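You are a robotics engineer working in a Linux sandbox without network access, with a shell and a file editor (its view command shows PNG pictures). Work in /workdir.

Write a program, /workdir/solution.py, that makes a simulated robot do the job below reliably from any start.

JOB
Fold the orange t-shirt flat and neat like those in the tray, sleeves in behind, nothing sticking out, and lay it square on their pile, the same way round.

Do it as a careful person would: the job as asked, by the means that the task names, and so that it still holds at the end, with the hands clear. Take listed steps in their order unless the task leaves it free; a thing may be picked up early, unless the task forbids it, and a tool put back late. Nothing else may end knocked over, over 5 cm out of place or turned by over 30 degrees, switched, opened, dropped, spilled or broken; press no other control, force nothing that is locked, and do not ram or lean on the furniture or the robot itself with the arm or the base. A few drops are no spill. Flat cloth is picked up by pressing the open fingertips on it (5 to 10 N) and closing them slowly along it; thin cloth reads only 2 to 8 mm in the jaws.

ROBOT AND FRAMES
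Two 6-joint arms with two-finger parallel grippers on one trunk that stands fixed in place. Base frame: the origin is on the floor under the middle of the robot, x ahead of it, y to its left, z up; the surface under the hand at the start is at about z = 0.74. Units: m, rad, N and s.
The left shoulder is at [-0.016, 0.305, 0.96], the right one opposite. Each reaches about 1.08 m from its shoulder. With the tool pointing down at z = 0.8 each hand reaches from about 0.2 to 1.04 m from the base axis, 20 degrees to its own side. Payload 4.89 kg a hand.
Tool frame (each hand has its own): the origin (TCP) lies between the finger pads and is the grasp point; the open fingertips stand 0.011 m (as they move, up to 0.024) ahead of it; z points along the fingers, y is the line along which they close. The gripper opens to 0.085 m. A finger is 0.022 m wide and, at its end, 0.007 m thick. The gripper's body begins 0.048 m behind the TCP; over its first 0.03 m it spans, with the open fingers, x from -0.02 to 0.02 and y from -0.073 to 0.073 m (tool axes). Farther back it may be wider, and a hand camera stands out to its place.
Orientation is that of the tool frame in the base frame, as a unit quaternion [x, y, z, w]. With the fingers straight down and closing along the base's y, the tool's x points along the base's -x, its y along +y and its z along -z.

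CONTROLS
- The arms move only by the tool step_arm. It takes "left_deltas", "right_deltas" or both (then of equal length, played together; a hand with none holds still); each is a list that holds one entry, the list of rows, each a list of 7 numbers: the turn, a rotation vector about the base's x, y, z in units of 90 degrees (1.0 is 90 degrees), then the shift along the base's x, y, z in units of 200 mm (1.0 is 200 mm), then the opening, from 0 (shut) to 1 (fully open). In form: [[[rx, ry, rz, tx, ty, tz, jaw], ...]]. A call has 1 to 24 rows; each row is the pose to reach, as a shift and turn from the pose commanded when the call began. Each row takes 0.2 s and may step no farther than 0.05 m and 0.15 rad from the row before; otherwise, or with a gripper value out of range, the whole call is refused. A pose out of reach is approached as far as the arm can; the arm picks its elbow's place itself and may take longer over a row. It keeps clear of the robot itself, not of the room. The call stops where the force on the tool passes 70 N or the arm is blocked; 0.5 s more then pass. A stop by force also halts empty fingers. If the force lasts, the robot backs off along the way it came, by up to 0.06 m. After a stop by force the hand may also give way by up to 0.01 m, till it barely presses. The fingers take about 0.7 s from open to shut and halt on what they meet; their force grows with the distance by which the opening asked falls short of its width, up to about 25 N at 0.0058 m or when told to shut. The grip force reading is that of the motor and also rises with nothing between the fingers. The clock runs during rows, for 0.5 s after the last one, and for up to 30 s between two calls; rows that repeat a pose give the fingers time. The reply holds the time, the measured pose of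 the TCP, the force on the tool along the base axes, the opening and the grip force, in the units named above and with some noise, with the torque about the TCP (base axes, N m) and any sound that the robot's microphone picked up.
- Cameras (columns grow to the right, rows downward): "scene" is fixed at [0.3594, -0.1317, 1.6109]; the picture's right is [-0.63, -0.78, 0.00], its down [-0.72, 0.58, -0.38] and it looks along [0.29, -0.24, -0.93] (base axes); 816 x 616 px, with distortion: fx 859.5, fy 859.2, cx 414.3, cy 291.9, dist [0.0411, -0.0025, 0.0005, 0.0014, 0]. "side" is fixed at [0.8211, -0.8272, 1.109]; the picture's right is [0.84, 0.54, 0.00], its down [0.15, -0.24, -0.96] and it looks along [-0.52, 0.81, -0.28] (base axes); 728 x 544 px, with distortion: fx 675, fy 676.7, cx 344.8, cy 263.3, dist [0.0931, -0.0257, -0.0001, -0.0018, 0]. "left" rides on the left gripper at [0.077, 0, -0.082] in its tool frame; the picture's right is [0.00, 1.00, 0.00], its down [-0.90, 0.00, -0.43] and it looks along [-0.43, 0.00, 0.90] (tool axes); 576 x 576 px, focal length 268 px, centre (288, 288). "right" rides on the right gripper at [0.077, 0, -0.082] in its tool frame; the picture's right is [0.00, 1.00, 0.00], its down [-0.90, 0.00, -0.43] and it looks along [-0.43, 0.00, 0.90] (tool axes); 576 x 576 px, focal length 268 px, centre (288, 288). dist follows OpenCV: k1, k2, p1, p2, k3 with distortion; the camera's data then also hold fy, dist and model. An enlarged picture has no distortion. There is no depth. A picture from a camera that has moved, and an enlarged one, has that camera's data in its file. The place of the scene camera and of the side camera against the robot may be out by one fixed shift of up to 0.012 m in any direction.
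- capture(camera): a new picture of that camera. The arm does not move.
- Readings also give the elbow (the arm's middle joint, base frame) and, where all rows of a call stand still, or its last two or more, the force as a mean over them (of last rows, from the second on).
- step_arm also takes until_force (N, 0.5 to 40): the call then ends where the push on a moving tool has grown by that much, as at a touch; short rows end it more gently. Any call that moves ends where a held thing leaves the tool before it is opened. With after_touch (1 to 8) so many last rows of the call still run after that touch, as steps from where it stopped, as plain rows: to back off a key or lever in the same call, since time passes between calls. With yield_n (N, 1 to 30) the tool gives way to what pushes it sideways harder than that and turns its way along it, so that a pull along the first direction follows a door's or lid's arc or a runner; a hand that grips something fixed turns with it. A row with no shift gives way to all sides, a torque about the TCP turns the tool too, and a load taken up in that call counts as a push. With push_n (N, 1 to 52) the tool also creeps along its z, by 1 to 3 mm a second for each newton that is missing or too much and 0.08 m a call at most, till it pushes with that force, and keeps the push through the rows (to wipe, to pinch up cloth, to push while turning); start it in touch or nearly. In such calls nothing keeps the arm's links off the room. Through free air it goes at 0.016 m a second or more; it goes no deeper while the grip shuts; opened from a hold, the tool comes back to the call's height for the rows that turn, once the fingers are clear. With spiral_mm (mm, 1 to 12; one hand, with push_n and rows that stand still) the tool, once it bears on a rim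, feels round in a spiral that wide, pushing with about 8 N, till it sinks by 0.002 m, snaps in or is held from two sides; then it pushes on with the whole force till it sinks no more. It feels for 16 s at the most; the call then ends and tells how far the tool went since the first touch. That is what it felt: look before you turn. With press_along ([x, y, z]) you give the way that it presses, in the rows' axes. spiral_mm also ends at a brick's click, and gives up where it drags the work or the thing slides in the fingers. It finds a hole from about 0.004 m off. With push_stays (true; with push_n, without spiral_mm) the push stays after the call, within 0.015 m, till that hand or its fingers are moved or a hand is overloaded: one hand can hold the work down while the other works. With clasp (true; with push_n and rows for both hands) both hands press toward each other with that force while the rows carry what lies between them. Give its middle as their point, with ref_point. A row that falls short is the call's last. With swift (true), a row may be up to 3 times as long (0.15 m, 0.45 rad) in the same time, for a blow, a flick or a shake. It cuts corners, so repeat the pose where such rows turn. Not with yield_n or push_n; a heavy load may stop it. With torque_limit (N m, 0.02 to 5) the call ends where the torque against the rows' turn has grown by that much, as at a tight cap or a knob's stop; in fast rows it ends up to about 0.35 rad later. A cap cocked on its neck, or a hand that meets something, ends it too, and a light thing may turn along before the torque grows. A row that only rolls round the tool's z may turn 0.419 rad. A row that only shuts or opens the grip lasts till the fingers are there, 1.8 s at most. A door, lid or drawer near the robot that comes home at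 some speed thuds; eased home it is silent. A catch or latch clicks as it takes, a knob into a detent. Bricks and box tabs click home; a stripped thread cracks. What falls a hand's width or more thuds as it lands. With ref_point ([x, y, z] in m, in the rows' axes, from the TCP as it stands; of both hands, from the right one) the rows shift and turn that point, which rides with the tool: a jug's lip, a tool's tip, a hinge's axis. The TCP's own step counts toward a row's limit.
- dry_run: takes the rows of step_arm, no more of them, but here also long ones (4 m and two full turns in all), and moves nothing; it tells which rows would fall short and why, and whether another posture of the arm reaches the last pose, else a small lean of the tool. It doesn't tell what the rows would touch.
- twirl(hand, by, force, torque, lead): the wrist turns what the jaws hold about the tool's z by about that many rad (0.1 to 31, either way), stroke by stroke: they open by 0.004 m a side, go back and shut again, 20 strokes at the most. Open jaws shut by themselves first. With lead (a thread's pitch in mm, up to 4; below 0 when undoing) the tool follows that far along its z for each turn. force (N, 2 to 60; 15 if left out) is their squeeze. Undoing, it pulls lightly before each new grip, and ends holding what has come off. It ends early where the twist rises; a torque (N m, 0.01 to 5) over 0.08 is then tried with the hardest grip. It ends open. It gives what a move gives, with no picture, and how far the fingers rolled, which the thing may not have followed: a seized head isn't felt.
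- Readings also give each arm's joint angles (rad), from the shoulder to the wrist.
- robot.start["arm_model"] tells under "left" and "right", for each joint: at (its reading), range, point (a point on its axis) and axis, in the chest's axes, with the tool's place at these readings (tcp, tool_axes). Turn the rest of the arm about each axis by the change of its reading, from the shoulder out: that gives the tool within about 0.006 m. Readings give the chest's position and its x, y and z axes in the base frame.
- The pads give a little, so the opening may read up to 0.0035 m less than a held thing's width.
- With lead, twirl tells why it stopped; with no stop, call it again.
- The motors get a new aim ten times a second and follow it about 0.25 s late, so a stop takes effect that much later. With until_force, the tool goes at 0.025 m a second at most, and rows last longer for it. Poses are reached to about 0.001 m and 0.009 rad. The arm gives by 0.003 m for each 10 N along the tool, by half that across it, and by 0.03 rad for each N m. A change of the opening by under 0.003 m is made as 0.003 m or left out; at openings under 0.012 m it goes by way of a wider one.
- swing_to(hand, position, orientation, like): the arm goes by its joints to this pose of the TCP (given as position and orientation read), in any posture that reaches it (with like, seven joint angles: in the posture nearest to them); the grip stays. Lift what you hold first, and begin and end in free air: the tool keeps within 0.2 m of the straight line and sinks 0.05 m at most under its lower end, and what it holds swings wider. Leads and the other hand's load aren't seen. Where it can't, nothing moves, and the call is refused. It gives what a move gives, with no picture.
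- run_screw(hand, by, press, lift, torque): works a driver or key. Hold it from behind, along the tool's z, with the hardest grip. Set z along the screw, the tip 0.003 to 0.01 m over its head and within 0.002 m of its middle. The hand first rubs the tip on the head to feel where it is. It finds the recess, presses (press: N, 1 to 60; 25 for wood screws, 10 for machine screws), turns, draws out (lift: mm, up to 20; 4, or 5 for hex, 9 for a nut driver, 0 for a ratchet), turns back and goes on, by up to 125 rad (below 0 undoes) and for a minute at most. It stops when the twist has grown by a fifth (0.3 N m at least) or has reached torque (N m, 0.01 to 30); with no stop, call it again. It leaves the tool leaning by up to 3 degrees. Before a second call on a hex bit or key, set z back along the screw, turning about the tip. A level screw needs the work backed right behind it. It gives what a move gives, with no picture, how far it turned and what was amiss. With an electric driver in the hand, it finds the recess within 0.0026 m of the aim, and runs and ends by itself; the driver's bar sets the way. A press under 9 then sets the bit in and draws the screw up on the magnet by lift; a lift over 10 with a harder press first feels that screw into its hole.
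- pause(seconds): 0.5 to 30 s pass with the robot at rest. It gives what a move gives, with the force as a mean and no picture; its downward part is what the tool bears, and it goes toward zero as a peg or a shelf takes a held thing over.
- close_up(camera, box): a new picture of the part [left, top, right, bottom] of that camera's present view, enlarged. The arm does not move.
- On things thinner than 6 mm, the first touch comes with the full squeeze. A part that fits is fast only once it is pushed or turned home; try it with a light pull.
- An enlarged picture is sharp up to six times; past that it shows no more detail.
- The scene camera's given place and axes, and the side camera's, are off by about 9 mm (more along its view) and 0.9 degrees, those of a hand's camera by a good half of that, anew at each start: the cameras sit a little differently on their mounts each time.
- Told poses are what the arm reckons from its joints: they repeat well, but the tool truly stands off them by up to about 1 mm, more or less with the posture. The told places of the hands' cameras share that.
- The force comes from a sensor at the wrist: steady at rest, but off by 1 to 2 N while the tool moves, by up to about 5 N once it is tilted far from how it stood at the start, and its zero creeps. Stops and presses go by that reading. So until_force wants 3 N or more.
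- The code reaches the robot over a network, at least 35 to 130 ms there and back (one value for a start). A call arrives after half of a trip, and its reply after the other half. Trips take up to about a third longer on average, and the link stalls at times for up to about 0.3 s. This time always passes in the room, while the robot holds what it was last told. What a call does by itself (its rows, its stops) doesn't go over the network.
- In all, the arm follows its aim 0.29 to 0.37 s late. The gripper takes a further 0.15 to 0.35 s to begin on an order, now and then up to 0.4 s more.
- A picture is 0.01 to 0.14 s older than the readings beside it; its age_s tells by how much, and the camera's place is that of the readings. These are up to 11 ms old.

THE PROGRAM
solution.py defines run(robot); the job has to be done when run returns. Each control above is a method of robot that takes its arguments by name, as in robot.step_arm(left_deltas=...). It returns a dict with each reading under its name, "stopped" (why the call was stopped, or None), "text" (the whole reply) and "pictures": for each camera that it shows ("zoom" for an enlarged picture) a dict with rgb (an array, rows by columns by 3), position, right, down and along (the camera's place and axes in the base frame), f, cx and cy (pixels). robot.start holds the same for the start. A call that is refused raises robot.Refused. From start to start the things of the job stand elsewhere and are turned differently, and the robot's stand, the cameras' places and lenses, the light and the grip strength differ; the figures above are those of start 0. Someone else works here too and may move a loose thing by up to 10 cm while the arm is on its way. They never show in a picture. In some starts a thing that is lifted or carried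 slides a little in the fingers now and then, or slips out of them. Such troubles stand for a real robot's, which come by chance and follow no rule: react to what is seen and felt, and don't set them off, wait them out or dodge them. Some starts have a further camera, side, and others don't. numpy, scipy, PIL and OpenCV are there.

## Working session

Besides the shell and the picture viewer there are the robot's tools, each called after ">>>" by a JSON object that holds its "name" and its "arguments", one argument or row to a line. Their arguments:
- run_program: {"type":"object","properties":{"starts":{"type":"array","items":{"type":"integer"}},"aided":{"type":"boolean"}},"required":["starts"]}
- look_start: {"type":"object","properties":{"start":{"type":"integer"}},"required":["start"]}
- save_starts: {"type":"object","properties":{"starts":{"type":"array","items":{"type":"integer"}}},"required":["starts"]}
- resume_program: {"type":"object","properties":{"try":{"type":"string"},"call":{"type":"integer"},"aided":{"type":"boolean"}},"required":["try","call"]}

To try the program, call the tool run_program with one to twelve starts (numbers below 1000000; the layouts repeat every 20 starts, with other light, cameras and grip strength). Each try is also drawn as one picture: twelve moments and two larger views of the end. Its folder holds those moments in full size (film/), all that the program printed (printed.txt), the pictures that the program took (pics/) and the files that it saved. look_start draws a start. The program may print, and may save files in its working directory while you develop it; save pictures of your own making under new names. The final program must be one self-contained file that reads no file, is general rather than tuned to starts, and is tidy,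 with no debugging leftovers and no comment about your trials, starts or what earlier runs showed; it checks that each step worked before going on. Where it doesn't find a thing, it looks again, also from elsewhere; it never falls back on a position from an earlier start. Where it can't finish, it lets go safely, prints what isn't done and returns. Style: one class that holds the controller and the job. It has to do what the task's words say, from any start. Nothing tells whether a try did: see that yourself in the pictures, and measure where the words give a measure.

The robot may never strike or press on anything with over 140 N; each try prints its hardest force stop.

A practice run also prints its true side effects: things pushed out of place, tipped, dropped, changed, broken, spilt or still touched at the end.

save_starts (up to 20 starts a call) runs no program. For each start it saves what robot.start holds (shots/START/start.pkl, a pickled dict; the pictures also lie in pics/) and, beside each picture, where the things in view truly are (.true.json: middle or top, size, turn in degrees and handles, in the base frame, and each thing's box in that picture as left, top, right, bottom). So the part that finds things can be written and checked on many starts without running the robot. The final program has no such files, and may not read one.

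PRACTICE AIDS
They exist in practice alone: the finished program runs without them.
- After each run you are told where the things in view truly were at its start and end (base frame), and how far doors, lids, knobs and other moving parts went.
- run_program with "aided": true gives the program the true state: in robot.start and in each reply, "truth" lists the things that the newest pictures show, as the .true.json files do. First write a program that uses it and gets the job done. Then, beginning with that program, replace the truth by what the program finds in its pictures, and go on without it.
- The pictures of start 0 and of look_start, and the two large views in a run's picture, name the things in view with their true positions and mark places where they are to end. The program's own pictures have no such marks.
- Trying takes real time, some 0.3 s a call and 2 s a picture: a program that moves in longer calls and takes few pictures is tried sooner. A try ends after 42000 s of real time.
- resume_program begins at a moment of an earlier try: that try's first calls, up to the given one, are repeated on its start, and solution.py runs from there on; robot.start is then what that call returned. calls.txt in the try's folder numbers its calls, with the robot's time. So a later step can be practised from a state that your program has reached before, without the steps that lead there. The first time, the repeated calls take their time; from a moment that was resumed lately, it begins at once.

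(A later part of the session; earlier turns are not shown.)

```bash
cd /workdir; ls runs | tail -30; ls dev
```

```text
011_start112
011_start113
011_start114
011_start115
011_start116
011_start117
011_start118
011_start119
012_start8
013_start8
014_start8
015_start8
016_start8
017_start8
018_start8
019_start8
020_start8
021_start8
022_start200
022_start201
022_start202
022_start203
022_start205
022_start206
022_start208
022_start209
022_start210
022_start213
022_start216
022_start218
allmaps.py
base.py
base2.py
cal.py
chain.py
dry.py
e1.py
e1b.py
e2.py
e3.py
fake.py
feas.py
fit.py
fr.py
geo.py
lay.py
maps.pkl
maps.py
mdp.py
mdpview.py
mk.sh
mont.py
mx.sh
off.py
plan.py
res.sh
seq.py
show.py
sim.py
sim_old.py
simall.sh
sol_names.py
t1.py
t2.py
t3.py
t4.py
t5.py
t6.py
tags.py
why.py
x017.py
x018.py
x020.py
x021.py
```

```bash
cd /workdir && for s in 200 201 202 203 205 206; do echo "=== $s"; grep -E "TROUBLE|REFUSED|CHOSE|OPEN|STACK|JUDGE|span|SLID|CRASH|Error" runs/022_start$s/log.txt | cut -c1-175 | sed 's/print /pr /; s/shoulder/sh/g; s/False/F/g; s/True/T/g; s/halved None//' | awk '{k=$3 $4 $5 $6; if (k!=p) print; p=k}' | head -70; done
```

```text
=== 200
[  48.2    59] JUDGE [ 0.26  -0.678  0.681] score 18 {} pr F waist F 
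[  48.2    86] CHOSE nothing
[  48.2    86] OPEN
[  98.6   569] CHOSE ends cost 3.10 from 93 end [ 0.4 -0.3] line 90 drag 180
[ 117.2   850] span 0.547
[ 135.8   929] JUDGE [ 0.236 -0.158  5.646] score 46 {'sh+1': 0.1, 'sh-1': 0.49, 'cuff-1': 0.0} pr F waist F 
[ 135.8   938] CHOSE sh and sh cost 3.69 from 55 end [ 0.6 -0.4] line 30 drag -60
[ 164.1  1087] span 0.261
[ 186.1  1163] JUDGE [ 0.382 -0.038  5.28 ] score 76 {'hem+1': 0.33, 'sh+1': 0.4, 'sh-1': 0.37, 'cuff-1': 0.37} pr F waist F 
[ 186.1  1171] CHOSE hem and sh cost 3.90 from 119 end [ 0.4 -0.3] line 90 drag 180
[ 213.0  1292] span 0.413
[ 232.6  1363] JUDGE [ 0.549 -0.102  4.581] score 93 {'hem+1': 0.3, 'sh+1': 0.46, 'cuff+1': 0.18, 'hem-1': 0.42, 'sh-1': 0.81} pr F waist F 
[ 232.6  1369] CHOSE sh and sh cost 5.09 from 172 end [ 0.56 -0.38] line 200 drag 290
[ 253.6  1428] TROUBLE the left hand holds too little cloth
[ 268.7  1477] JUDGE [ 0.546 -0.104  4.581] score 85 {'hem+1': 0.26, 'sh+1': 0.44, 'cuff+1': 0.28, 'hem-1': 0.42, 'sh-1': 0.93} pr T waist T 
[ 268.7  1484] CHOSE waist and waist cost 0.67 from -8 end [ 0.44 -0.14] line 110 drag 200
[ 297.0  1625] span 0.281
[ 316.3  1694] JUDGE [ 0.221 -0.215  0.34 ] score 49 {'sh+1': 0.4, 'sh-1': 0.71, 'cuff-1': 0.09} pr T waist F halved (array([ 0.42736595, -0.14744935,  0
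[ 316.3  1694] STACK
[ 319.9  1697] SLIDE [ 0.523 -0.863  0.205] to [ 0.544 -0.473 -0.155]
[ 337.4  1712] SLID [ 0.542 -0.477 -0.149]
[ 358.4  1810] span 0.000
[ 373.2  1915] SLIDE [ 0.542 -0.477 -0.149] to [ 0.523 -0.863  0.205]
[ 391.1  1973] SLID [ 0.523 -0.856  0.202]
=== 201
[  45.1    60] JUDGE [ 0.156 -0.571  0.672] score 18 {} pr F waist F 
[  45.1    87] CHOSE nothing
[  45.1    87] OPEN
[  95.2   525] CHOSE ends cost 3.59 from 91 end [ 0.6 -0.1] line 120 drag 30
[ 112.2   766] span 0.573
[ 130.1   857] JUDGE [0.648 0.078 4.346] score 73 {'sh+1': 0.17, 'cuff+1': 0.0, 'hem-1': 1.23, 'sh-1': 0.39} pr T waist F 
[ 130.1   863] CHOSE sh and sh cost 3.26 from -21 end [ 0.62 -0.4 ] line 40 drag -50
[ 157.0  1005] span 0.267
[ 176.0  1087] JUDGE [ 0.34  -0.081  5.437] score 94 {'hem+1': 0.24, 'cuff+1': 0.44, 'sh-1': 0.39} pr T waist T 
[ 176.0  1093] CHOSE waist and waist cost 0.47 from 41 end [ 0.66 -0.4 ] line 100 drag 190
[ 204.5  1208] span 0.326
[ 222.6  1273] JUDGE [ 0.432 -0.431  0.148] score 54 {'sh+1': 0.49, 'cuff+1': 0.07, 'sh-1': 1.2} pr T waist F halved (array([ 0.64709586, -0.40406587,  0
[ 222.6  1273] STACK
[ 225.2  1275] SLIDE [ 0.44  -0.69   0.249] to [ 0.444 -0.27  -0.111]
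[ 243.0  1291] SLID [ 0.443 -0.276 -0.085]
[ 263.8  1426] span 0.000
[ 284.1  1622] SLIDE [ 0.443 -0.276 -0.088] to [ 0.44  -0.69   0.249]
[ 322.7  1668] TROUBLE the tray could not be slid into place
[ 331.1  1680] TROUBLE the shirt was not found on the table
[ 337.9  1687] TROUBLE the shirt was not found on the table
[ 344.8  1694] TROUBLE the shirt was not found on the table
[ 352.0  1701] TROUBLE the shirt was not found on the table
[ 358.9  1708] TROUBLE the shirt was not found on the table
[ 365.6  1715] TROUBLE the shirt was not found on the table
[ 372.5  1723] TROUBLE the shirt was not found on the table
[ 379.4  1729] TROUBLE the shirt was not found on the table
[ 386.1  1736] TROUBLE the shirt was not found on the table
[ 392.9  1743] TROUBLE the shirt was not found on the table
[ 399.9  1751] TROUBLE the shirt was not found on the table
[ 406.6  1757] TROUBLE the shirt was not found on the table
[ 415.4  1765] TROUBLE the shirt was not found on the table
[ 422.9  1772] TROUBLE the shirt was not found on the table
[ 429.8  1778] TROUBLE the shirt was not found on the table
[ 436.6  1785] TROUBLE the shirt was not found on the table
[ 444.1  1792] TROUBLE the shirt was not found on the table
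[ 451.7  1799] TROUBLE the shirt was not found on the table
[ 458.7  1807] TROUBLE the shirt was not found on the table
[ 465.6  1813] TROUBLE the shirt was not found on the table
[ 474.4  1821] TROUBLE the shirt was not found on the table
[ 481.4  1828] TROUBLE the shirt was not found on the table
[ 488.9  1836] TROUBLE the shirt was not found on the table
[ 495.8  1843] TROUBLE the shirt was not found on the table
[ 502.9  1850] TROUBLE the shirt was not found on the table
[ 509.7  1858] TROUBLE the shirt was not found on the table
=== 202
[  47.2    58] JUDGE [ 0.213 -0.631  0.681] score 18 {} pr F waist F 
[  47.2    82] CHOSE nothing
[  47.2    82] OPEN
[  98.6   548] CHOSE ends cost 2.36 from 89 end [ 0.44 -0.28] line 90 drag 180
[ 117.0   826] span 0.529
[ 135.0   915] JUDGE [ 0.537 -0.116  3.857] score 38 {'hem+1': 0.3, 'cuff+1': 0.0} pr F waist F 
[ 135.0   924] CHOSE cuff and hem cost 3.80 from 60 end [ 0.42 -0.34] line 100 drag 190
[ 161.6  1077] span 0.378
[ 181.0  1162] JUDGE [ 0.492 -0.094  5.061] score 106 {'hem+1': 0.22, 'sh+1': 0.19, 'cuff+1': 0.1, 'hem-1': 0.77, 'sh-1': 0.16, 'cuff-1': 0.0} pr F waist Fa
[ 181.0  1170] CHOSE hem and sh cost 3.12 from 107 end [ 0.4  -0.24] line 100 drag 190
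[ 207.6  1270] span 0.423
[ 228.3  1338] JUDGE [ 4.700e-01 -3.000e-03  4.869e+00] score 75 {'hem+1': 0.73, 'sh+1': 0.28, 'cuff+1': 0.0, 'sh-1': 1.02} pr T waist F 
[ 228.3  1344] CHOSE sh and sh cost 4.20 from 191 end [ 0.58 -0.34] line 200 drag 290
[ 256.7  1470] span 0.260
[ 259.8  1511] REFUSED step_arm row 1 steps farther than a row can; nothing moved
[ 259.8  1511] TROUBLE a move was refused: row 1 steps farther than a row can; nothing moved
[ 271.5  1555] JUDGE [0.389 0.107 5.236] score 22 {} pr F waist F 
[ 271.5  1561] CHOSE nothing
[ 271.5  1561] OPEN
[ 282.8  1569] TROUBLE something is in the way of the hands
[ 295.4  1581] JUDGE [0.493 0.199 5.419] score 24 {'hem-1': 0.83} pr F waist F 
[ 295.4  1587] CHOSE nothing
[ 295.4  1587] OPEN
[ 306.6  1595] TROUBLE something is in the way of the hands
[ 320.9  1607] JUDGE [0.389 0.105 5.236] score 29 {} pr F waist F 
[ 320.9  1613] CHOSE nothing
[ 320.9  1613] OPEN
[ 370.0  1845] CHOSE ends cost 2.40 from 83 end [ 0.42 -0.26] line 90 drag 180
[ 389.7  2032] span 0.526
[ 409.0  2088] JUDGE [ 0.309 -0.419  0.716] score 63 {'sh+1': 0.54, 'cuff+1': 0.0, 'hem-1': 1.16, 'sh-1': 0.28, 'cuff-1': 0.11} pr F waist F 
[ 409.0  2094] CHOSE sh and sh cost 3.06 from 131 end [ 0.58 -0.34] line 200 drag 290
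[ 435.4  2197] span 0.256
[ 438.5  2228] REFUSED step_arm row 1 steps farther than a row can; nothing moved
[ 438.5  2228] TROUBLE a move was refused: row 1 steps farther than a row can; nothing moved
[ 451.7  2265] JUDGE [ 0.638 -0.012  3.63 ] score 23 {'hem-1': 1.16} pr F waist F 
[ 451.7  2271] CHOSE nothing
[ 451.7  2271] OPEN
[ 462.6  2277] TROUBLE something is in the way of the hands
[ 475.4  2289] JUDGE [ 0.638 -0.01   3.639] score 23 {'hem-1': 1.18} pr F waist F 
[ 475.4  2295] CHOSE nothing
[ 475.4  2295] OPEN
[ 486.3  2301] TROUBLE something is in the way of the hands
[ 499.6  2313] JUDGE [ 0.347 -0.138  0.323] score 40 {'hem-1': 0.35, 'cuff-1': 0.1} pr F waist F 
[ 499.6  2320] CHOSE nothing
[ 499.6  2320] OPEN
[ 550.1  2517] CHOSE ends cost 2.35 from 86 end [ 0.46 -0.28] line 90 drag 180
[ 568.7  2688] span 0.535
[ 589.1  2743] JUDGE [ 0.267 -0.391  0.524] score 38 {'cuff+1': 0.0, 'cuff-1': 0.07} pr F waist F 
[ 589.1  2749] CHOSE cuff and cuff cost 3.03 from 117 end [ 0.74 -0.14] line 130 drag 40
[ 614.6  2854] span 0.499
[ 615.7  2869] REFUSED step_arm row 1 steps farther than a row can; nothing moved
[ 615.7  2869] TROUBLE a move was refused: row 1 steps farther than a row can; nothing moved
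[ 627.5  2919] JUDGE [ 0.224 -0.625  0.34 ] score 26 {'cuff-1': 0.29} pr F waist F 
[ 627.5  2924] CHOSE nothing
[ 627.5  2924] OPEN
[ 642.7  2957] TROUBLE the right hand holds too little cloth
[ 656.0  2988] JUDGE [ 0.217 -0.605  0.279] score 25 {'cuff-1': 0.24} pr F waist F 
[ 656.0  2993] CHOSE nothing
[ 656.0  2993] OPEN
[ 707.9  3240] CHOSE ends cost 2.11 from 97 end [ 0.44 -0.4 ] line 100 drag 190
[ 726.1  3404] span 0.576
[ 730.4  3443] TROUBLE a move was stopped: stopped in row 16 (right hand): the force on the tool passed its limit at 103 N (the readings are from after the stop); the commande
[ 743.8  3489] JUDGE [ 0.271 -0.285  5.733] score 58 {'sh+1': 0.53, 'cuff+1': 0.04} pr T waist F 
[ 743.8  3494] CHOSE cuff and hem cost 4.43 from 150 end [ 0.4  -0.36] line 90 drag 180
[ 771.2  3596] span 0.366
[ 791.4  3668] JUDGE [ 0.466 -0.157  5.009] score 65 {'hem+1': 0.2, 'sh+1': 1.07, 'cuff+1': 0.42, 'sh-1': 0.55, 'cuff-1': 0.34} pr F waist F 
[ 791.4  3673] CHOSE hem and sh cost 3.49 from 105 end [ 0.4  -0.24] line 100 drag 190
[ 815.6  3751] span 0.416
[ 835.0  3808] JUDGE [5.200e-01 3.000e-03 4.835e+00] score 76 {'sh+1': 0.53, 'cuff+1': 0.44, 'hem-1': 0.52} pr T waist F 
[ 835.0  3813] CHOSE nothing
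=== 203
[  46.0    62] JUDGE [ 0.831 -0.205  3.822] score 18 {} pr F waist F 
[  46.0    89] CHOSE nothing
[  46.0    89] OPEN
[  96.3   585] CHOSE ends cost 4.18 from 84 end [ 0.36 -0.38] line 100 drag 190
[ 112.8   887] span 0.394
[ 126.7   970] TROUBLE the tray was not found
[ 131.7   977] TROUBLE the tray was not found
[ 136.8   984] TROUBLE the tray was not found
[ 141.8   992] TROUBLE the tray was not found
[ 146.9   999] TROUBLE the tray was not found
[ 152.1  1007] TROUBLE the tray was not found
[ 157.2  1014] TROUBLE the tray was not found
[ 162.2  1021] TROUBLE the tray was not found
[ 167.2  1028] TROUBLE the tray was not found
[ 172.3  1035] TROUBLE the tray was not found
[ 177.3  1043] TROUBLE the tray was not found
[ 182.4  1050] TROUBLE the tray was not found
[ 187.4  1056] TROUBLE the tray was not found
[ 192.4  1063] TROUBLE the tray was not found
[ 197.5  1070] TROUBLE the tray was not found
[ 202.6  1078] TROUBLE the tray was not found
[ 207.6  1085] TROUBLE the tray was not found
[ 212.7  1091] TROUBLE the tray was not found
[ 217.9  1099] TROUBLE the tray was not found
[ 222.9  1105] TROUBLE the tray was not found
[ 228.1  1111] TROUBLE the tray was not found
[ 233.1  1118] TROUBLE the tray was not found
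[ 238.3  1125] TROUBLE the tray was not found
[ 243.4  1131] TROUBLE the tray was not found
[ 248.5  1137] TROUBLE the tray was not found
[ 253.5  1144] TROUBLE the tray was not found
[ 258.6  1151] TROUBLE the tray was not found
[ 263.8  1157] TROUBLE the tray was not found
[ 268.9  1164] TROUBLE the tray was not found
=== 205
[  49.0    62] JUDGE [ 0.781 -0.156  3.84 ] score 17 {} pr F waist F 
[  49.0    97] CHOSE nothing
[  49.0    97] OPEN
[ 102.6   537] CHOSE ends cost 5.26 from 93 end [ 0.44 -0.4 ] line 90 drag 180
[ 120.5   794] span 0.438
[ 141.6   900] JUDGE [ 0.482 -0.164  4.66 ] score 68 {'hem+1': 0.73, 'sh+1': 0.44, 'cuff+1': 0.2} pr T waist F 
[ 141.6   907] CHOSE cuff and hem cost 7.27 from 127 end [ 0.38 -0.38] line 90 drag 180
[ 168.7  1057] span 0.409
[ 188.4  1139] JUDGE [ 0.382 -0.149  5.271] score 46 {'sh+1': 0.15, 'cuff+1': 0.2, 'sh-1': 0.2, 'cuff-1': 0.0} pr F waist F 
[ 188.4  1145] CHOSE nothing
[ 188.4  1145] OPEN
[ 239.3  1401] CHOSE ends cost 5.29 from 97 end [ 0.46 -0.4 ] line 100 drag 190
[ 257.5  1611] span 0.518
[ 277.2  1687] JUDGE [ 0.654 -0.522  2.382] score 45 {'cuff-1': 0.14} pr F waist F 
[ 277.2  1693] CHOSE cuff and hem cost 8.00 from 134 end [ 0.38 -0.36] line 90 drag 180
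[ 304.8  1819] span 0.424
[ 324.9  1889] JUDGE [ 0.518 -0.564  1.728] score 67 {'hem+1': 0.72, 'hem-1': 0.19, 'sh-1': 1.22, 'cuff-1': 0.17} pr F waist F 
[ 324.9  1895] CHOSE nothing
[ 324.9  1895] OPEN
[ 374.7  2081] CHOSE ends cost 5.25 from 84 end [ 0.38 -0.42] line 80 drag 170
[ 393.5  2284] span 0.518
[ 411.9  2341] JUDGE [ 0.215 -0.565  0.62 ] score 38 {'cuff+1': 0.0, 'cuff-1': 0.19} pr F waist F 
[ 411.9  2348] CHOSE cuff and cuff cost 4.34 from 115 end [ 0.4  -0.42] line 90 drag 180
[ 439.0  2446] span 0.492
[ 458.8  2510] JUDGE [ 0.758 -0.411  3.185] score 70 {'hem+1': 0.27, 'cuff+1': 0.0, 'hem-1': 0.25, 'cuff-1': 0.18} pr F waist F 
[ 458.8  2515] CHOSE cuff and cuff cost 5.14 from 94 end [ 0.64 -0.16] line 120 drag 30
[ 484.4  2644] span 0.499
[ 485.5  2657] REFUSED step_arm row 1 steps farther than a row can; nothing moved
[ 485.5  2657] TROUBLE a move was refused: row 1 steps farther than a row can; nothing moved
[ 498.9  2715] JUDGE [ 0.298 -0.557  0.497] score 21 {'hem-1': 0.64} pr F waist F 
[ 498.9  2722] CHOSE nothing
[ 498.9  2722] OPEN
[ 550.3  2961] CHOSE ends cost 5.14 from 91 end [ 0.38 -0.4 ] line 90 drag 180
[ 568.1  3159] span 0.425
[ 586.7  3224] JUDGE [ 0.495 -0.625  1.806] score 56 {'hem-1': 0.24, 'cuff-1': 0.18} pr F waist F 
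[ 586.7  3229] CHOSE cuff and hem cost 6.99 from 102 end [ 0.56 -0.36] line 20 drag -70
[ 612.7  3349] span 0.375
[ 616.8  3391] TROUBLE a move was stopped: stopped in row 18 (left hand): the arm was blocked (forearm on something outside); the commanded pose is now the measured one
[ 632.0  3432] JUDGE [ 0.303 -0.275  0.463] score 56 {'cuff+1': 0.24, 'hem-1': 0.17, 'cuff-1': 0.09} pr F waist F 
[ 632.0  3437] CHOSE nothing
[ 632.0  3437] OPEN
[ 678.0  3608] CHOSE ends cost 3.21 from 95 end [ 0.36 -0.3 ] line 100 drag 190
[ 696.5  3768] span 0.550
[ 717.6  3831] JUDGE [ 0.242 -0.513  0.951] score 44 {'sh+1': 1.02, 'cuff+1': 0.0, 'sh-1': 0.14, 'cuff-1': 0.2} pr F waist F 
[ 717.6  3837] CHOSE cuff and cuff cost 4.10 from 132 end [ 0.38 -0.42] line 80 drag 170
[ 743.6  3936] span 0.524
[ 763.0  3990] JUDGE [ 0.709 -0.471  3.037] score 67 {'hem+1': 0.22, 'cuff+1': 0.0, 'hem-1': 0.23, 'cuff-1': 0.0} pr F waist F 
[ 763.0  3996] CHOSE cuff and cuff cost 4.71 from 86 end [ 0.64 -0.2 ] line 110 drag 20
[ 788.6  4070] span 0.543
[ 789.9  4081] REFUSED step_arm row 1 steps farther than a row can; nothing moved
[ 789.9  4081] TROUBLE a move was refused: row 1 steps farther than a row can; nothing moved
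[ 803.9  4115] JUDGE [ 0.136 -0.316  5.236] score 18 {'cuff+1': 0.34} pr F waist F 
[ 803.9  4120] CHOSE nothing
[ 803.9  4120] OPEN
[ 853.4  4359] CHOSE ends cost 5.57 from 83 end [ 0.68 -0.2 ] line 110 drag 20
[ 872.7  4523] span 0.478
[ 892.2  4590] JUDGE [ 0.626 -0.39   1.239] score 50 {'hem+1': 0.15, 'cuff+1': 0.15} pr F waist F 
[ 892.2  4596] CHOSE cuff and hem cost 5.56 from 81 end [ 0.36 -0.22] line 110 drag 200
[ 917.8  4689] span 0.408
[ 939.5  4749] JUDGE [ 0.562 -0.366  1.85 ] score 54 {'hem+1': 0.57, 'sh+1': 0.75, 'cuff+1': 0.0, 'hem-1': 1.03, 'sh-1': 1.24, 'cuff-1': 0.14} pr F waist Fa
[ 939.5  4754] CHOSE sh and sh cost 4.54 from 18 end [0.46 0.04] line 180 drag 90
[ 964.8  4868] span 0.261
[ 988.6  4957] JUDGE [ 0.498 -0.343  1.763] score 75 {'hem+1': 0.2, 'hem-1': 0.64, 'cuff-1': 0.36} pr F waist F 
[ 988.6  4962] CHOSE hem and hem cost 4.05 from 191 end [ 0.52 -0.32] line 200 drag 290
[1015.1  5054] span 0.319
[1037.4  5117] JUDGE [ 0.536 -0.332  1.955] score 80 {'hem+1': 0.25, 'hem-1': 0.18, 'cuff-1': 0.03} pr T waist T 
[1037.4  5122] CHOSE waist and waist cost 0.76 from 21 end [0.52 0.02] line 170 drag 80
[1062.9  5230] span 0.325
[1080.7  5280] JUDGE [0.567 0.253 4.547] score 52 {'sh+1': 1.14, 'cuff+1': 0.42} pr T waist F halved (array([ 0.5354169 ,  0.03606184, -1.73907286]), np.float6
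[1080.7  5280] STACK
=== 206
[  49.3    61] JUDGE [ 0.156 -0.676  0.663] score 18 {} pr F waist F 
[  49.3    88] CHOSE nothing
[  49.3    88] OPEN
[  98.4   530] CHOSE ends cost 4.74 from 91 end [ 0.4  -0.38] line 90 drag 180
[ 117.4   786] span 0.553
[ 141.8   918] JUDGE [ 0.257 -0.189  5.498] score 50 {'sh+1': 0.11, 'cuff+1': 0.29, 'sh-1': 0.99, 'cuff-1': 0.0} pr F waist F 
[ 141.8   926] CHOSE cuff and cuff cost 5.03 from 52 end [ 0.4 -0.4] line 90 drag 180
[ 168.7  1112] span 0.487
[ 188.3  1188] JUDGE [ 0.726 -0.378  3.185] score 68 {'hem+1': 0.17, 'cuff+1': 0.0, 'hem-1': 0.15, 'cuff-1': 0.1} pr F waist F 
[ 188.3  1194] CHOSE cuff and cuff cost 4.81 from 88 end [ 0.64 -0.16] line 120 drag 30
[ 215.8  1364] span 0.482
[ 216.9  1381] REFUSED step_arm row 1 steps farther than a row can; nothing moved
[ 216.9  1381] TROUBLE a move was refused: row 1 steps farther than a row can; nothing moved
[ 230.6  1444] JUDGE [ 0.344 -0.459  4.538] score 16 {'hem+1': 0.35} pr F waist F 
[ 230.6  1451] CHOSE nothing
[ 230.6  1451] OPEN
[ 281.0  1839] CHOSE ends cost 4.75 from 93 end [ 0.46 -0.36] line 90 drag 180
[ 299.6  1995] span 0.532
[ 321.4  2052] JUDGE [ 0.601 -0.211  4.032] score 33 {'cuff+1': 0.34} pr F waist F 
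[ 321.4  2059] CHOSE cuff and hem cost 6.97 from 136 end [ 0.44 -0.38] line 100 drag 190
[ 348.6  2219] span 0.317
[ 370.9  2314] JUDGE [ 0.423 -0.419  0.175] score 40 {'hem-1': 1.22, 'cuff-1': 0.44} pr F waist F 
[ 370.9  2320] CHOSE nothing
[ 370.9  2320] OPEN
[ 420.0  2517] CHOSE ends cost 4.73 from 91 end [ 0.38 -0.38] line 90 drag 180
[ 439.2  2686] span 0.539
[ 459.0  2751] JUDGE [ 0.53  -0.259  4.04 ] score 35 {'cuff+1': 0.43} pr F waist F 
[ 459.0  2758] CHOSE cuff and hem cost 7.07 from 139 end [ 0.44 -0.38] line 100 drag 190
[ 486.3  2885] span 0.334
[ 509.4  2984] JUDGE [ 0.505 -0.139  5.131] score 47 {'sh+1': 0.92, 'sh-1': 0.17, 'cuff-1': 0.41} pr F waist F 
[ 509.4  2989] CHOSE nothing
[ 509.4  2989] OPEN
[ 557.2  3207] CHOSE ends cost 4.73 from 87 end [ 0.36 -0.38] line 90 drag 180
[ 575.7  3366] span 0.516
[ 595.6  3422] JUDGE [ 0.189 -0.592  0.681] score 60 {'sh+1': 0.65, 'cuff+1': 0.0, 'sh-1': 0.15, 'cuff-1': 0.14} pr T waist F 
[ 595.6  3427] CHOSE sh and sh cost 3.40 from 126 end [ 0.74 -0.44] line 100 drag 10
[ 620.0  3508] span 0.262
[ 621.2  3517] REFUSED step_arm row 1 steps farther than a row can; nothing moved
[ 621.2  3517] TROUBLE a move was refused: row 1 steps farther than a row can; nothing moved
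[ 634.8  3560] JUDGE [ 0.148 -0.296  5.341] score 17 {} pr F waist F 
[ 634.8  3565] CHOSE nothing
[ 634.8  3565] OPEN
[ 684.0  3813] CHOSE ends cost 4.76 from 96 end [ 0.42 -0.38] line 100 drag 190
[ 703.2  3968] span 0.520
[ 724.5  4016] JUDGE [ 0.743 -0.324  3.351] score 57 {'hem+1': 0.29, 'cuff+1': 0.0, 'hem-1': 0.92, 'cuff-1': 0.0} pr F waist F 
[ 724.5  4022] CHOSE cuff and cuff cost 3.71 from 101 end [ 0.64 -0.16] line 120 drag 30
[ 752.3  4114] span 0.522
[ 753.5  4127] REFUSED step_arm row 1 steps farther than a row can; nothing moved
[ 753.5  4127] TROUBLE a move was refused: row 1 steps farther than a row can; nothing moved
[ 765.8  4171] JUDGE [ 0.653 -0.89   2.077] score 19 {} pr F waist F 
[ 765.8  4177] CHOSE nothing
[ 765.8  4177] OPEN
[ 813.3  4357] CHOSE ends cost 4.77 from 93 end [ 0.44 -0.36] line 90 drag 180
[ 832.3  4507] span 0.571
[ 852.9  4557] JUDGE [ 0.318 -0.164  5.472] score 71 {'hem+1': 1.29, 'sh+1': 0.09, 'cuff+1': 0.1, 'sh-1': 0.44, 'cuff-1': 0.11} pr T waist F 
[ 852.9  4563] CHOSE cuff and hem cost 7.26 from 149 end [ 0.38 -0.36] line 90 drag 180
[ 881.1  4646] span 0.372
[ 901.3  4709] JUDGE [ 0.471 -0.128  4.974] score 63 {'sh+1': 0.44, 'cuff+1': 0.24, 'hem-1': 0.6, 'sh-1': 0.36, 'cuff-1': 0.22} pr F waist F 
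[ 901.3  4715] CHOSE hem and sh cost 7.01 from 108 end [ 0.38 -0.28] line 110 drag 200
[ 930.5  4834] span 0.410
[ 951.1  4888] JUDGE [ 0.454 -0.037  4.992] score 55 {'sh+1': 0.33, 'cuff+1': 0.15, 'hem-1': 0.23, 'sh-1': 0.77} pr F waist F 
[ 951.1  4893] CHOSE sh and sh cost 4.28 from 196 end [ 0.74 -0.44] line 100 drag 10
[ 976.9  4988] span 0.234
[ 980.0  5017] REFUSED step_arm row 1 steps farther than a row can; nothing moved
[ 980.0  5017] TROUBLE a move was refused: row 1 steps farther than a row can; nothing moved
[1004.0  5115] JUDGE [ 0.082 -0.282  0.297] score 27 {} pr F waist F 
[1004.0  5120] CHOSE nothing
[1004.0  5120] OPEN
[1052.1  5366] CHOSE ends cost 4.76 from 100 end [ 0.42 -0.38] line 100 drag 190
[1070.4  5565] span 0.486
```

```bash
cd /workdir && for s in 202 205 206; do echo "=== $s"; grep -B4 -A4 -m2 "REFUSED" runs/022_start$s/log.txt | cut -c1-420; done
```

```text
=== 202
[ 256.7  1470]   #131 left_de,right_d,until_f rows 3 dt 1.3 stopped in row 2 (right hand): the force on the tool changed by as much as was asked; the commanded pose now l | l [0.302, 0.03, 1.215] w0.0028 F[3.5, 1.3, -0.9] | r [0.554, 0.121, 1.217] w0.0036 F[-3.0, -0.7, -0.2]
[ 256.7  1470] span 0.260
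[ 256.7  1472] PIC 44 hang corners [[0.534, 0.199, 0.799], [0.271, 0.132, 0.804], [0.396, 0.115, 1.175], [0.579, 0.103, 1.084]] neck [0.444, 0.049, 1.183] open 0.18 top 1.211
[ 259.8  1509]   #133 left_de,right_d rows 24 dt 3.1  SHORT:time: 259.8 left_position: [0.4064, -0.2436, 0.9116] left_orientation: [0.571, 0.812, 0.069, -0.097] left_wrist_force: [3.4, -0.2, 0.2] left_moment: [0.1, 0.0, -0.07] left_width: 0.0028 left_gripper_f | l [0.406, -0.244, 0.912] w0.0028 F[3.4, -0.2, 0.2] | r [0.659, -0.178, 0.888] w0.0036 F[-3.7, -0.2, -0.1]
[ 259.8  1511] REFUSED step_arm row 1 steps farther than a row can; nothing moved
[ 259.8  1511] TROUBLE a move was refused: row 1 steps farther than a row can; nothing moved
[ 261.4  1528]   #134 left_de,swift rows 8 dt 1.6  SHORT:time: 261.4 left_position: [0.4061, -0.2444, 0.9118] left_orientation: [0.569, 0.81, 0.083, -0.116] left_wrist_force: [0.3, -1.0, 0.5] left_moment: [0.13, 0.02, -0.02] left_width: 0.034 left_gripper_f | l [0.406, -0.244, 0.912] w0.0340 F[0.3, -1.0, 0.5]
[ 261.4  1528] ADVANCE after call 134
[ 263.8  1546]   #135 right_d,swift rows 8 dt 2.4  | r [0.66, -0.424, 1.316] w0.0852 F[-0.1, 0.4, 1.0]
--
[ 435.4  2197]   #219 left_de,right_d,until_f rows 3 dt 1.2 stopped in row 1 (right hand): the force on the tool changed by as much as was asked; the commanded pose now l | l [0.305, 0.029, 1.216] w0.0032 F[2.4, 1.2, -0.8] | r [0.554, 0.118, 1.216] w0.0024 F[-2.1, -1.2, 0.5]
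[ 435.4  2197] span 0.256
[ 435.4  2199] PIC 72 hang corners [[0.576, 0.044, 0.774], [0.303, -0.025, 0.786], [0.306, 0.036, 1.066], [0.568, 0.132, 1.055]] neck [0.423, 0.098, 1.191] open 0.15 top 1.207
[ 438.5  2227]   #221 left_de,right_d rows 24 dt 3.1  SHORT:time: 438.5 left_position: [0.4077, -0.2419, 0.9129] left_orientation: [0.361, 0.925, 0.091, -0.079] left_wrist_force: [1.5, 0.1, 0.1] left_moment: [0.04, -0.03, -0.07] left_width: 0.0032 left_gripper | l [0.408, -0.242, 0.913] w0.0032 F[1.5, 0.1, 0.1] | r [0.658, -0.178, 0.889] w0.0024 F[-1.3, 0.3, -0.6]
[ 438.5  2228] REFUSED step_arm row 1 steps farther than a row can; nothing moved
[ 438.5  2228] TROUBLE a move was refused: row 1 steps farther than a row can; nothing moved
[ 441.0  2245]   #222 left_de,swift rows 8 dt 2.5  SHORT:time: 441.0 left_position: [0.407, -0.2419, 0.912] left_orientation: [0.356, 0.923, 0.11, -0.094] left_wrist_force: [0.5, -1.3, 0.2] left_moment: [0.17, 0.02, 0.01] left_width: 0.0344 left_gripper_for | l [0.407, -0.242, 0.912] w0.0344 F[0.5, -1.3, 0.2]
[ 441.0  2245] ADVANCE after call 222
[ 443.4  2255]   #223 right_d,swift rows 8 dt 2.4  | r [0.66, -0.425, 1.314] w0.0852 F[0.0, -0.5, 1.0]
=== 205
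[ 484.4  2644]   #227 left_de,right_d,until_f rows 5 dt 2.4 stopped in row 4 (right hand): the force on the tool changed by as much as was asked; the commanded pose now l | l [0.199, -0.138, 1.191] w0.0059 F[2.1, -3.2, 1.1] | r [0.411, -0.599, 1.192] w0.0040 F[-0.2, 1.3, -0.3]
[ 484.4  2644] span 0.499
[ 484.4  2646] PIC 69 hang corners [[0.388, -0.529, 0.817], [0.232, -0.239, 0.813], [0.191, -0.135, 1.174], [0.412, -0.607, 1.186]] neck [0.35, -0.315, 1.173] open 0.18 top 1.19
[ 485.5  2657]   #229 left_de,right_d rows 24 dt 1.1  SHORT:time: 485.5 left_position: [0.1902, -0.14, 1.184] left_orientation: [0.243, 0.97, 0.002, -0.002] left_wrist_force: [1.0, -2.7, 0.0] left_moment: [0.16, 0.04, -0.03] left_width: 0.0059 left_gripper_for | l [0.19, -0.14, 1.184] w0.0059 F[1.0, -2.7, 0.0] | r [0.408, -0.591, 1.176] w0.0040 F[-0.3, 0.8, -0.4]
[ 485.5  2657] REFUSED step_arm row 1 steps farther than a row can; nothing moved
[ 485.5  2657] TROUBLE a move was refused: row 1 steps farther than a row can; nothing moved
[ 488.8  2686]   #230 left_de,swift rows 7 dt 3.3  | l [0.48, 0.42, 1.164] w0.0851 F[0.1, -0.9, 0.8]
[ 488.8  2686] ADVANCE after call 230
[ 490.9  2704]   #231 right_d,swift rows 7 dt 2.1  | r [0.6, -0.352, 1.313] w0.0851 F[0.0, -0.8, 0.4]
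--
[ 788.6  4070]   #365 left_de,right_d,until_f rows 4 dt 2.6 stopped in row 4 (right hand): the force on the tool changed by as much as was asked; the commanded pose now l | l [0.196, -0.081, 1.19] w0.0029 F[0.5, -3.0, 1.0] | r [0.346, -0.611, 1.192] w0.0040 F[0.0, 0.7, -0.3]
[ 788.6  4070] span 0.543
[ 788.6  4071] PIC 108 hang corners [[0.342, -0.533, 0.829], [0.248, -0.217, 0.818], [0.187, -0.073, 1.179], [0.349, -0.617, 1.188]] neck [0.324, -0.325, 1.137] open 0.18 top 1.192
[ 789.9  4080]   #367 left_de,right_d rows 24 dt 1.3  SHORT:time: 789.9 left_position: [0.1658, -0.086, 1.1666] left_orientation: [0.322, 0.947, -0.001, 0.001] left_wrist_force: [1.0, -1.9, 0.8] left_moment: [0.05, 0.05, -0.03] left_width: 0.0029 left_gripper_ | l [0.166, -0.086, 1.167] w0.0029 F[1.0, -1.9, 0.8] | r [0.343, -0.599, 1.164] w0.0040 F[0.1, 0.2, 0.3]
[ 789.9  4081] REFUSED step_arm row 1 steps farther than a row can; nothing moved
[ 789.9  4081] TROUBLE a move was refused: row 1 steps farther than a row can; nothing moved
[ 792.2  4094]   #368 left_de,swift rows 6 dt 2.3  | l [0.479, 0.42, 1.163] w0.0851 F[0.6, -1.1, 1.0]
[ 792.2  4094] ADVANCE after call 368
[ 794.8  4106]   #369 right_d,swift rows 6 dt 2.6  | r [0.599, -0.351, 1.314] w0.0851 F[0.1, -1.1, -0.1]
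=== 206
[ 215.8  1364]   #109 left_de,right_d,until_f rows 4 dt 2.1  SHORT:time: 215.8 left_position: [0.1864, -0.1373, 1.1894] left_orientation: [0.196, 0.981, -0.001, 0.002] left_wrist_force: [1.0, -1.8, -0.7] left_moment: [-0.03, -0.01, -0.11] left_width: 0.0051 left_grip | l [0.186, -0.137, 1.189] w0.0051 F[1.0, -1.8, -0.7] | r [0.401, -0.578, 1.19] w0.0041 F[-0.6, 1.3, -0.4]
[ 215.8  1364] span 0.482
[ 215.8  1366] PIC 37 hang corners [[0.361, -0.446, 0.829], [0.221, -0.146, 0.858], [0.195, -0.138, 1.157], [0.402, -0.6, 1.165]] neck [0.336, -0.332, 1.116] open 0.16 top 1.19
[ 216.9  1379]   #111 left_de,right_d rows 24 dt 1.1  SHORT:time: 216.9 left_position: [0.1849, -0.1384, 1.1872] left_orientation: [0.196, 0.981, -0.001, 0.002] left_wrist_force: [0.7, -1.4, -0.4] left_moment: [-0.11, -0.04, -0.09] left_width: 0.0051 left_grip | l [0.185, -0.138, 1.187] w0.0051 F[0.7, -1.4, -0.4] | r [0.402, -0.578, 1.174] w0.0041 F[-0.4, 0.7, -0.3]
[ 216.9  1381] REFUSED step_arm row 1 steps farther than a row can; nothing moved
[ 216.9  1381] TROUBLE a move was refused: row 1 steps farther than a row can; nothing moved
[ 219.3  1405]   #112 left_de,swift rows 7 dt 2.4  | l [0.48, 0.419, 1.163] w0.0853 F[0.2, 0.0, -0.2]
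[ 219.3  1405] ADVANCE after call 112
[ 221.5  1428]   #113 right_d,swift rows 7 dt 2.2  | r [0.63, -0.378, 1.314] w0.0853 F[0.2, -1.3, 0.0]
--
[ 620.0  3508]   #285 left_de,right_d,until_f rows 3 dt 1.4 stopped in row 2 (right hand): the force on the tool changed by as much as was asked; the commanded pose now l | l [0.294, -0.361, 1.214] w0.0031 F[0.4, -3.2, -0.1] | r [0.35, -0.631, 1.215] w0.0041 F[0.2, 3.2, -0.2]
[ 620.0  3508] span 0.262
[ 620.0  3509] PIC 85 hang corners [[0.306, -0.379, 0.793], [0.331, -0.675, 0.793], [0.367, -0.636, 1.074], [0.277, -0.322, 1.072]] neck [0.355, -0.487, 1.189] open 0.15 top 1.206
[ 621.2  3517]   #287 left_de,right_d rows 24 dt 1.2  SHORT:time: 621.2 left_position: [0.2926, -0.364, 1.2107] left_orientation: [-0.34, 0.933, -0.115, 0.013] left_wrist_force: [0.2, -3.7, -0.4] left_moment: [-0.14, -0.03, 0.01] left_width: 0.0031 left_grippe | l [0.293, -0.364, 1.211] w0.0031 F[0.2, -3.7, -0.4] | r [0.339, -0.638, 1.2] w0.0041 F[0.3, 3.5, -0.1]
[ 621.2  3517] REFUSED step_arm row 1 steps farther than a row can; nothing moved
[ 621.2  3517] TROUBLE a move was refused: row 1 steps farther than a row can; nothing moved
[ 623.8  3534]   #288 left_de,swift rows 8 dt 2.6  | l [0.48, 0.42, 1.163] w0.0853 F[-0.1, 0.2, 0.0]
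[ 623.8  3534] ADVANCE after call 288
[ 625.8  3548]   #289 right_d,swift rows 6 dt 2.0  | r [0.63, -0.378, 1.314] w0.0847 F[0.2, -0.7, -0.3]
```

```bash
cd /workdir && ls runs/022_start205 | grep -v "^p[0-9]\|^state" ; grep -E "^ *(229|367)\b" runs/022_start205/calls.txt | cut -c1-600; head -c 1500 runs/022_start205/calls.txt
```

```text
calls.txt
film
film.png
log.txt
meta.pkl
pics
printed.txt
solution.py
229 485.5 s step_arm
367 789.9 s step_arm
1 1.6 s step_arm
2 3.7 s step_arm
3 3.8 s capture
4 5.5 s step_arm
5 5.5 s capture
6 7.8 s step_arm
7 7.9 s capture
8 9.5 s step_arm
9 9.6 s capture
10 11.8 s step_arm
11 15.8 s step_arm
12 17.9 s step_arm
13 20.9 s step_arm
14 21.0 s capture
15 23.0 s step_arm
16 23.1 s capture
17 24.8 s step_arm
18 24.9 s capture
19 27.1 s step_arm
20 27.2 s capture
21 29.3 s step_arm
22 29.4 s capture
23 31.0 s step_arm
24 31.1 s capture
25 32.9 s step_arm
26 33.0 s capture
27 34.9 s step_arm
28 35.0 s capture
29 36.8 s step_arm
30 36.9 s capture
31 38.6 s step_arm
32 38.7 s capture
33 40.8 s step_arm
34 40.9 s capture
35 42.6 s step_arm
36 42.7 s capture
37 45.3 s step_arm
38 45.4 s capture
39 47.2 s step_arm
40 47.3 s capture
41 49.0 s step_arm
42 49.1 s capture
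43 59.6 s step_arm
44 59.7 s capture
45 60.9 s step_arm
46 66.0 s step_arm
47 69.0 s step_arm
48 74.2 s step_arm
49 76.5 s step_arm
50 78.3 s step_arm
51 78.4 s capture
52 81.2 s step_arm
53 84.0 s step_arm
54 86.2 s step_arm
55 91.5 s step_arm
56 95.1 s step_arm
57 100.0 s step_arm
58 102.6 s step_arm
59 102.7 s capture
60 105.1 s step_arm
61 106.3 s step_arm
62 111.7 s step_arm
63 114.6 s step_arm
64 118.2 s step_arm
65 120.5 s step_arm
66 120.6 s capture
67 128.2 s step_arm
68 129.2 s step_arm
69 131.2 s step_arm
70 133.2 s step_arm
71 133.4 s capture
72 135.0 s step_arm
73 135.1 s capture
74 137.3 s step_arm
75 137.4 s capture
76 139.2 s step_arm
77 139.3 s capture
78 141.6 s step_arm
79 141.8 s capture
80 150.9 s step_arm
81
```

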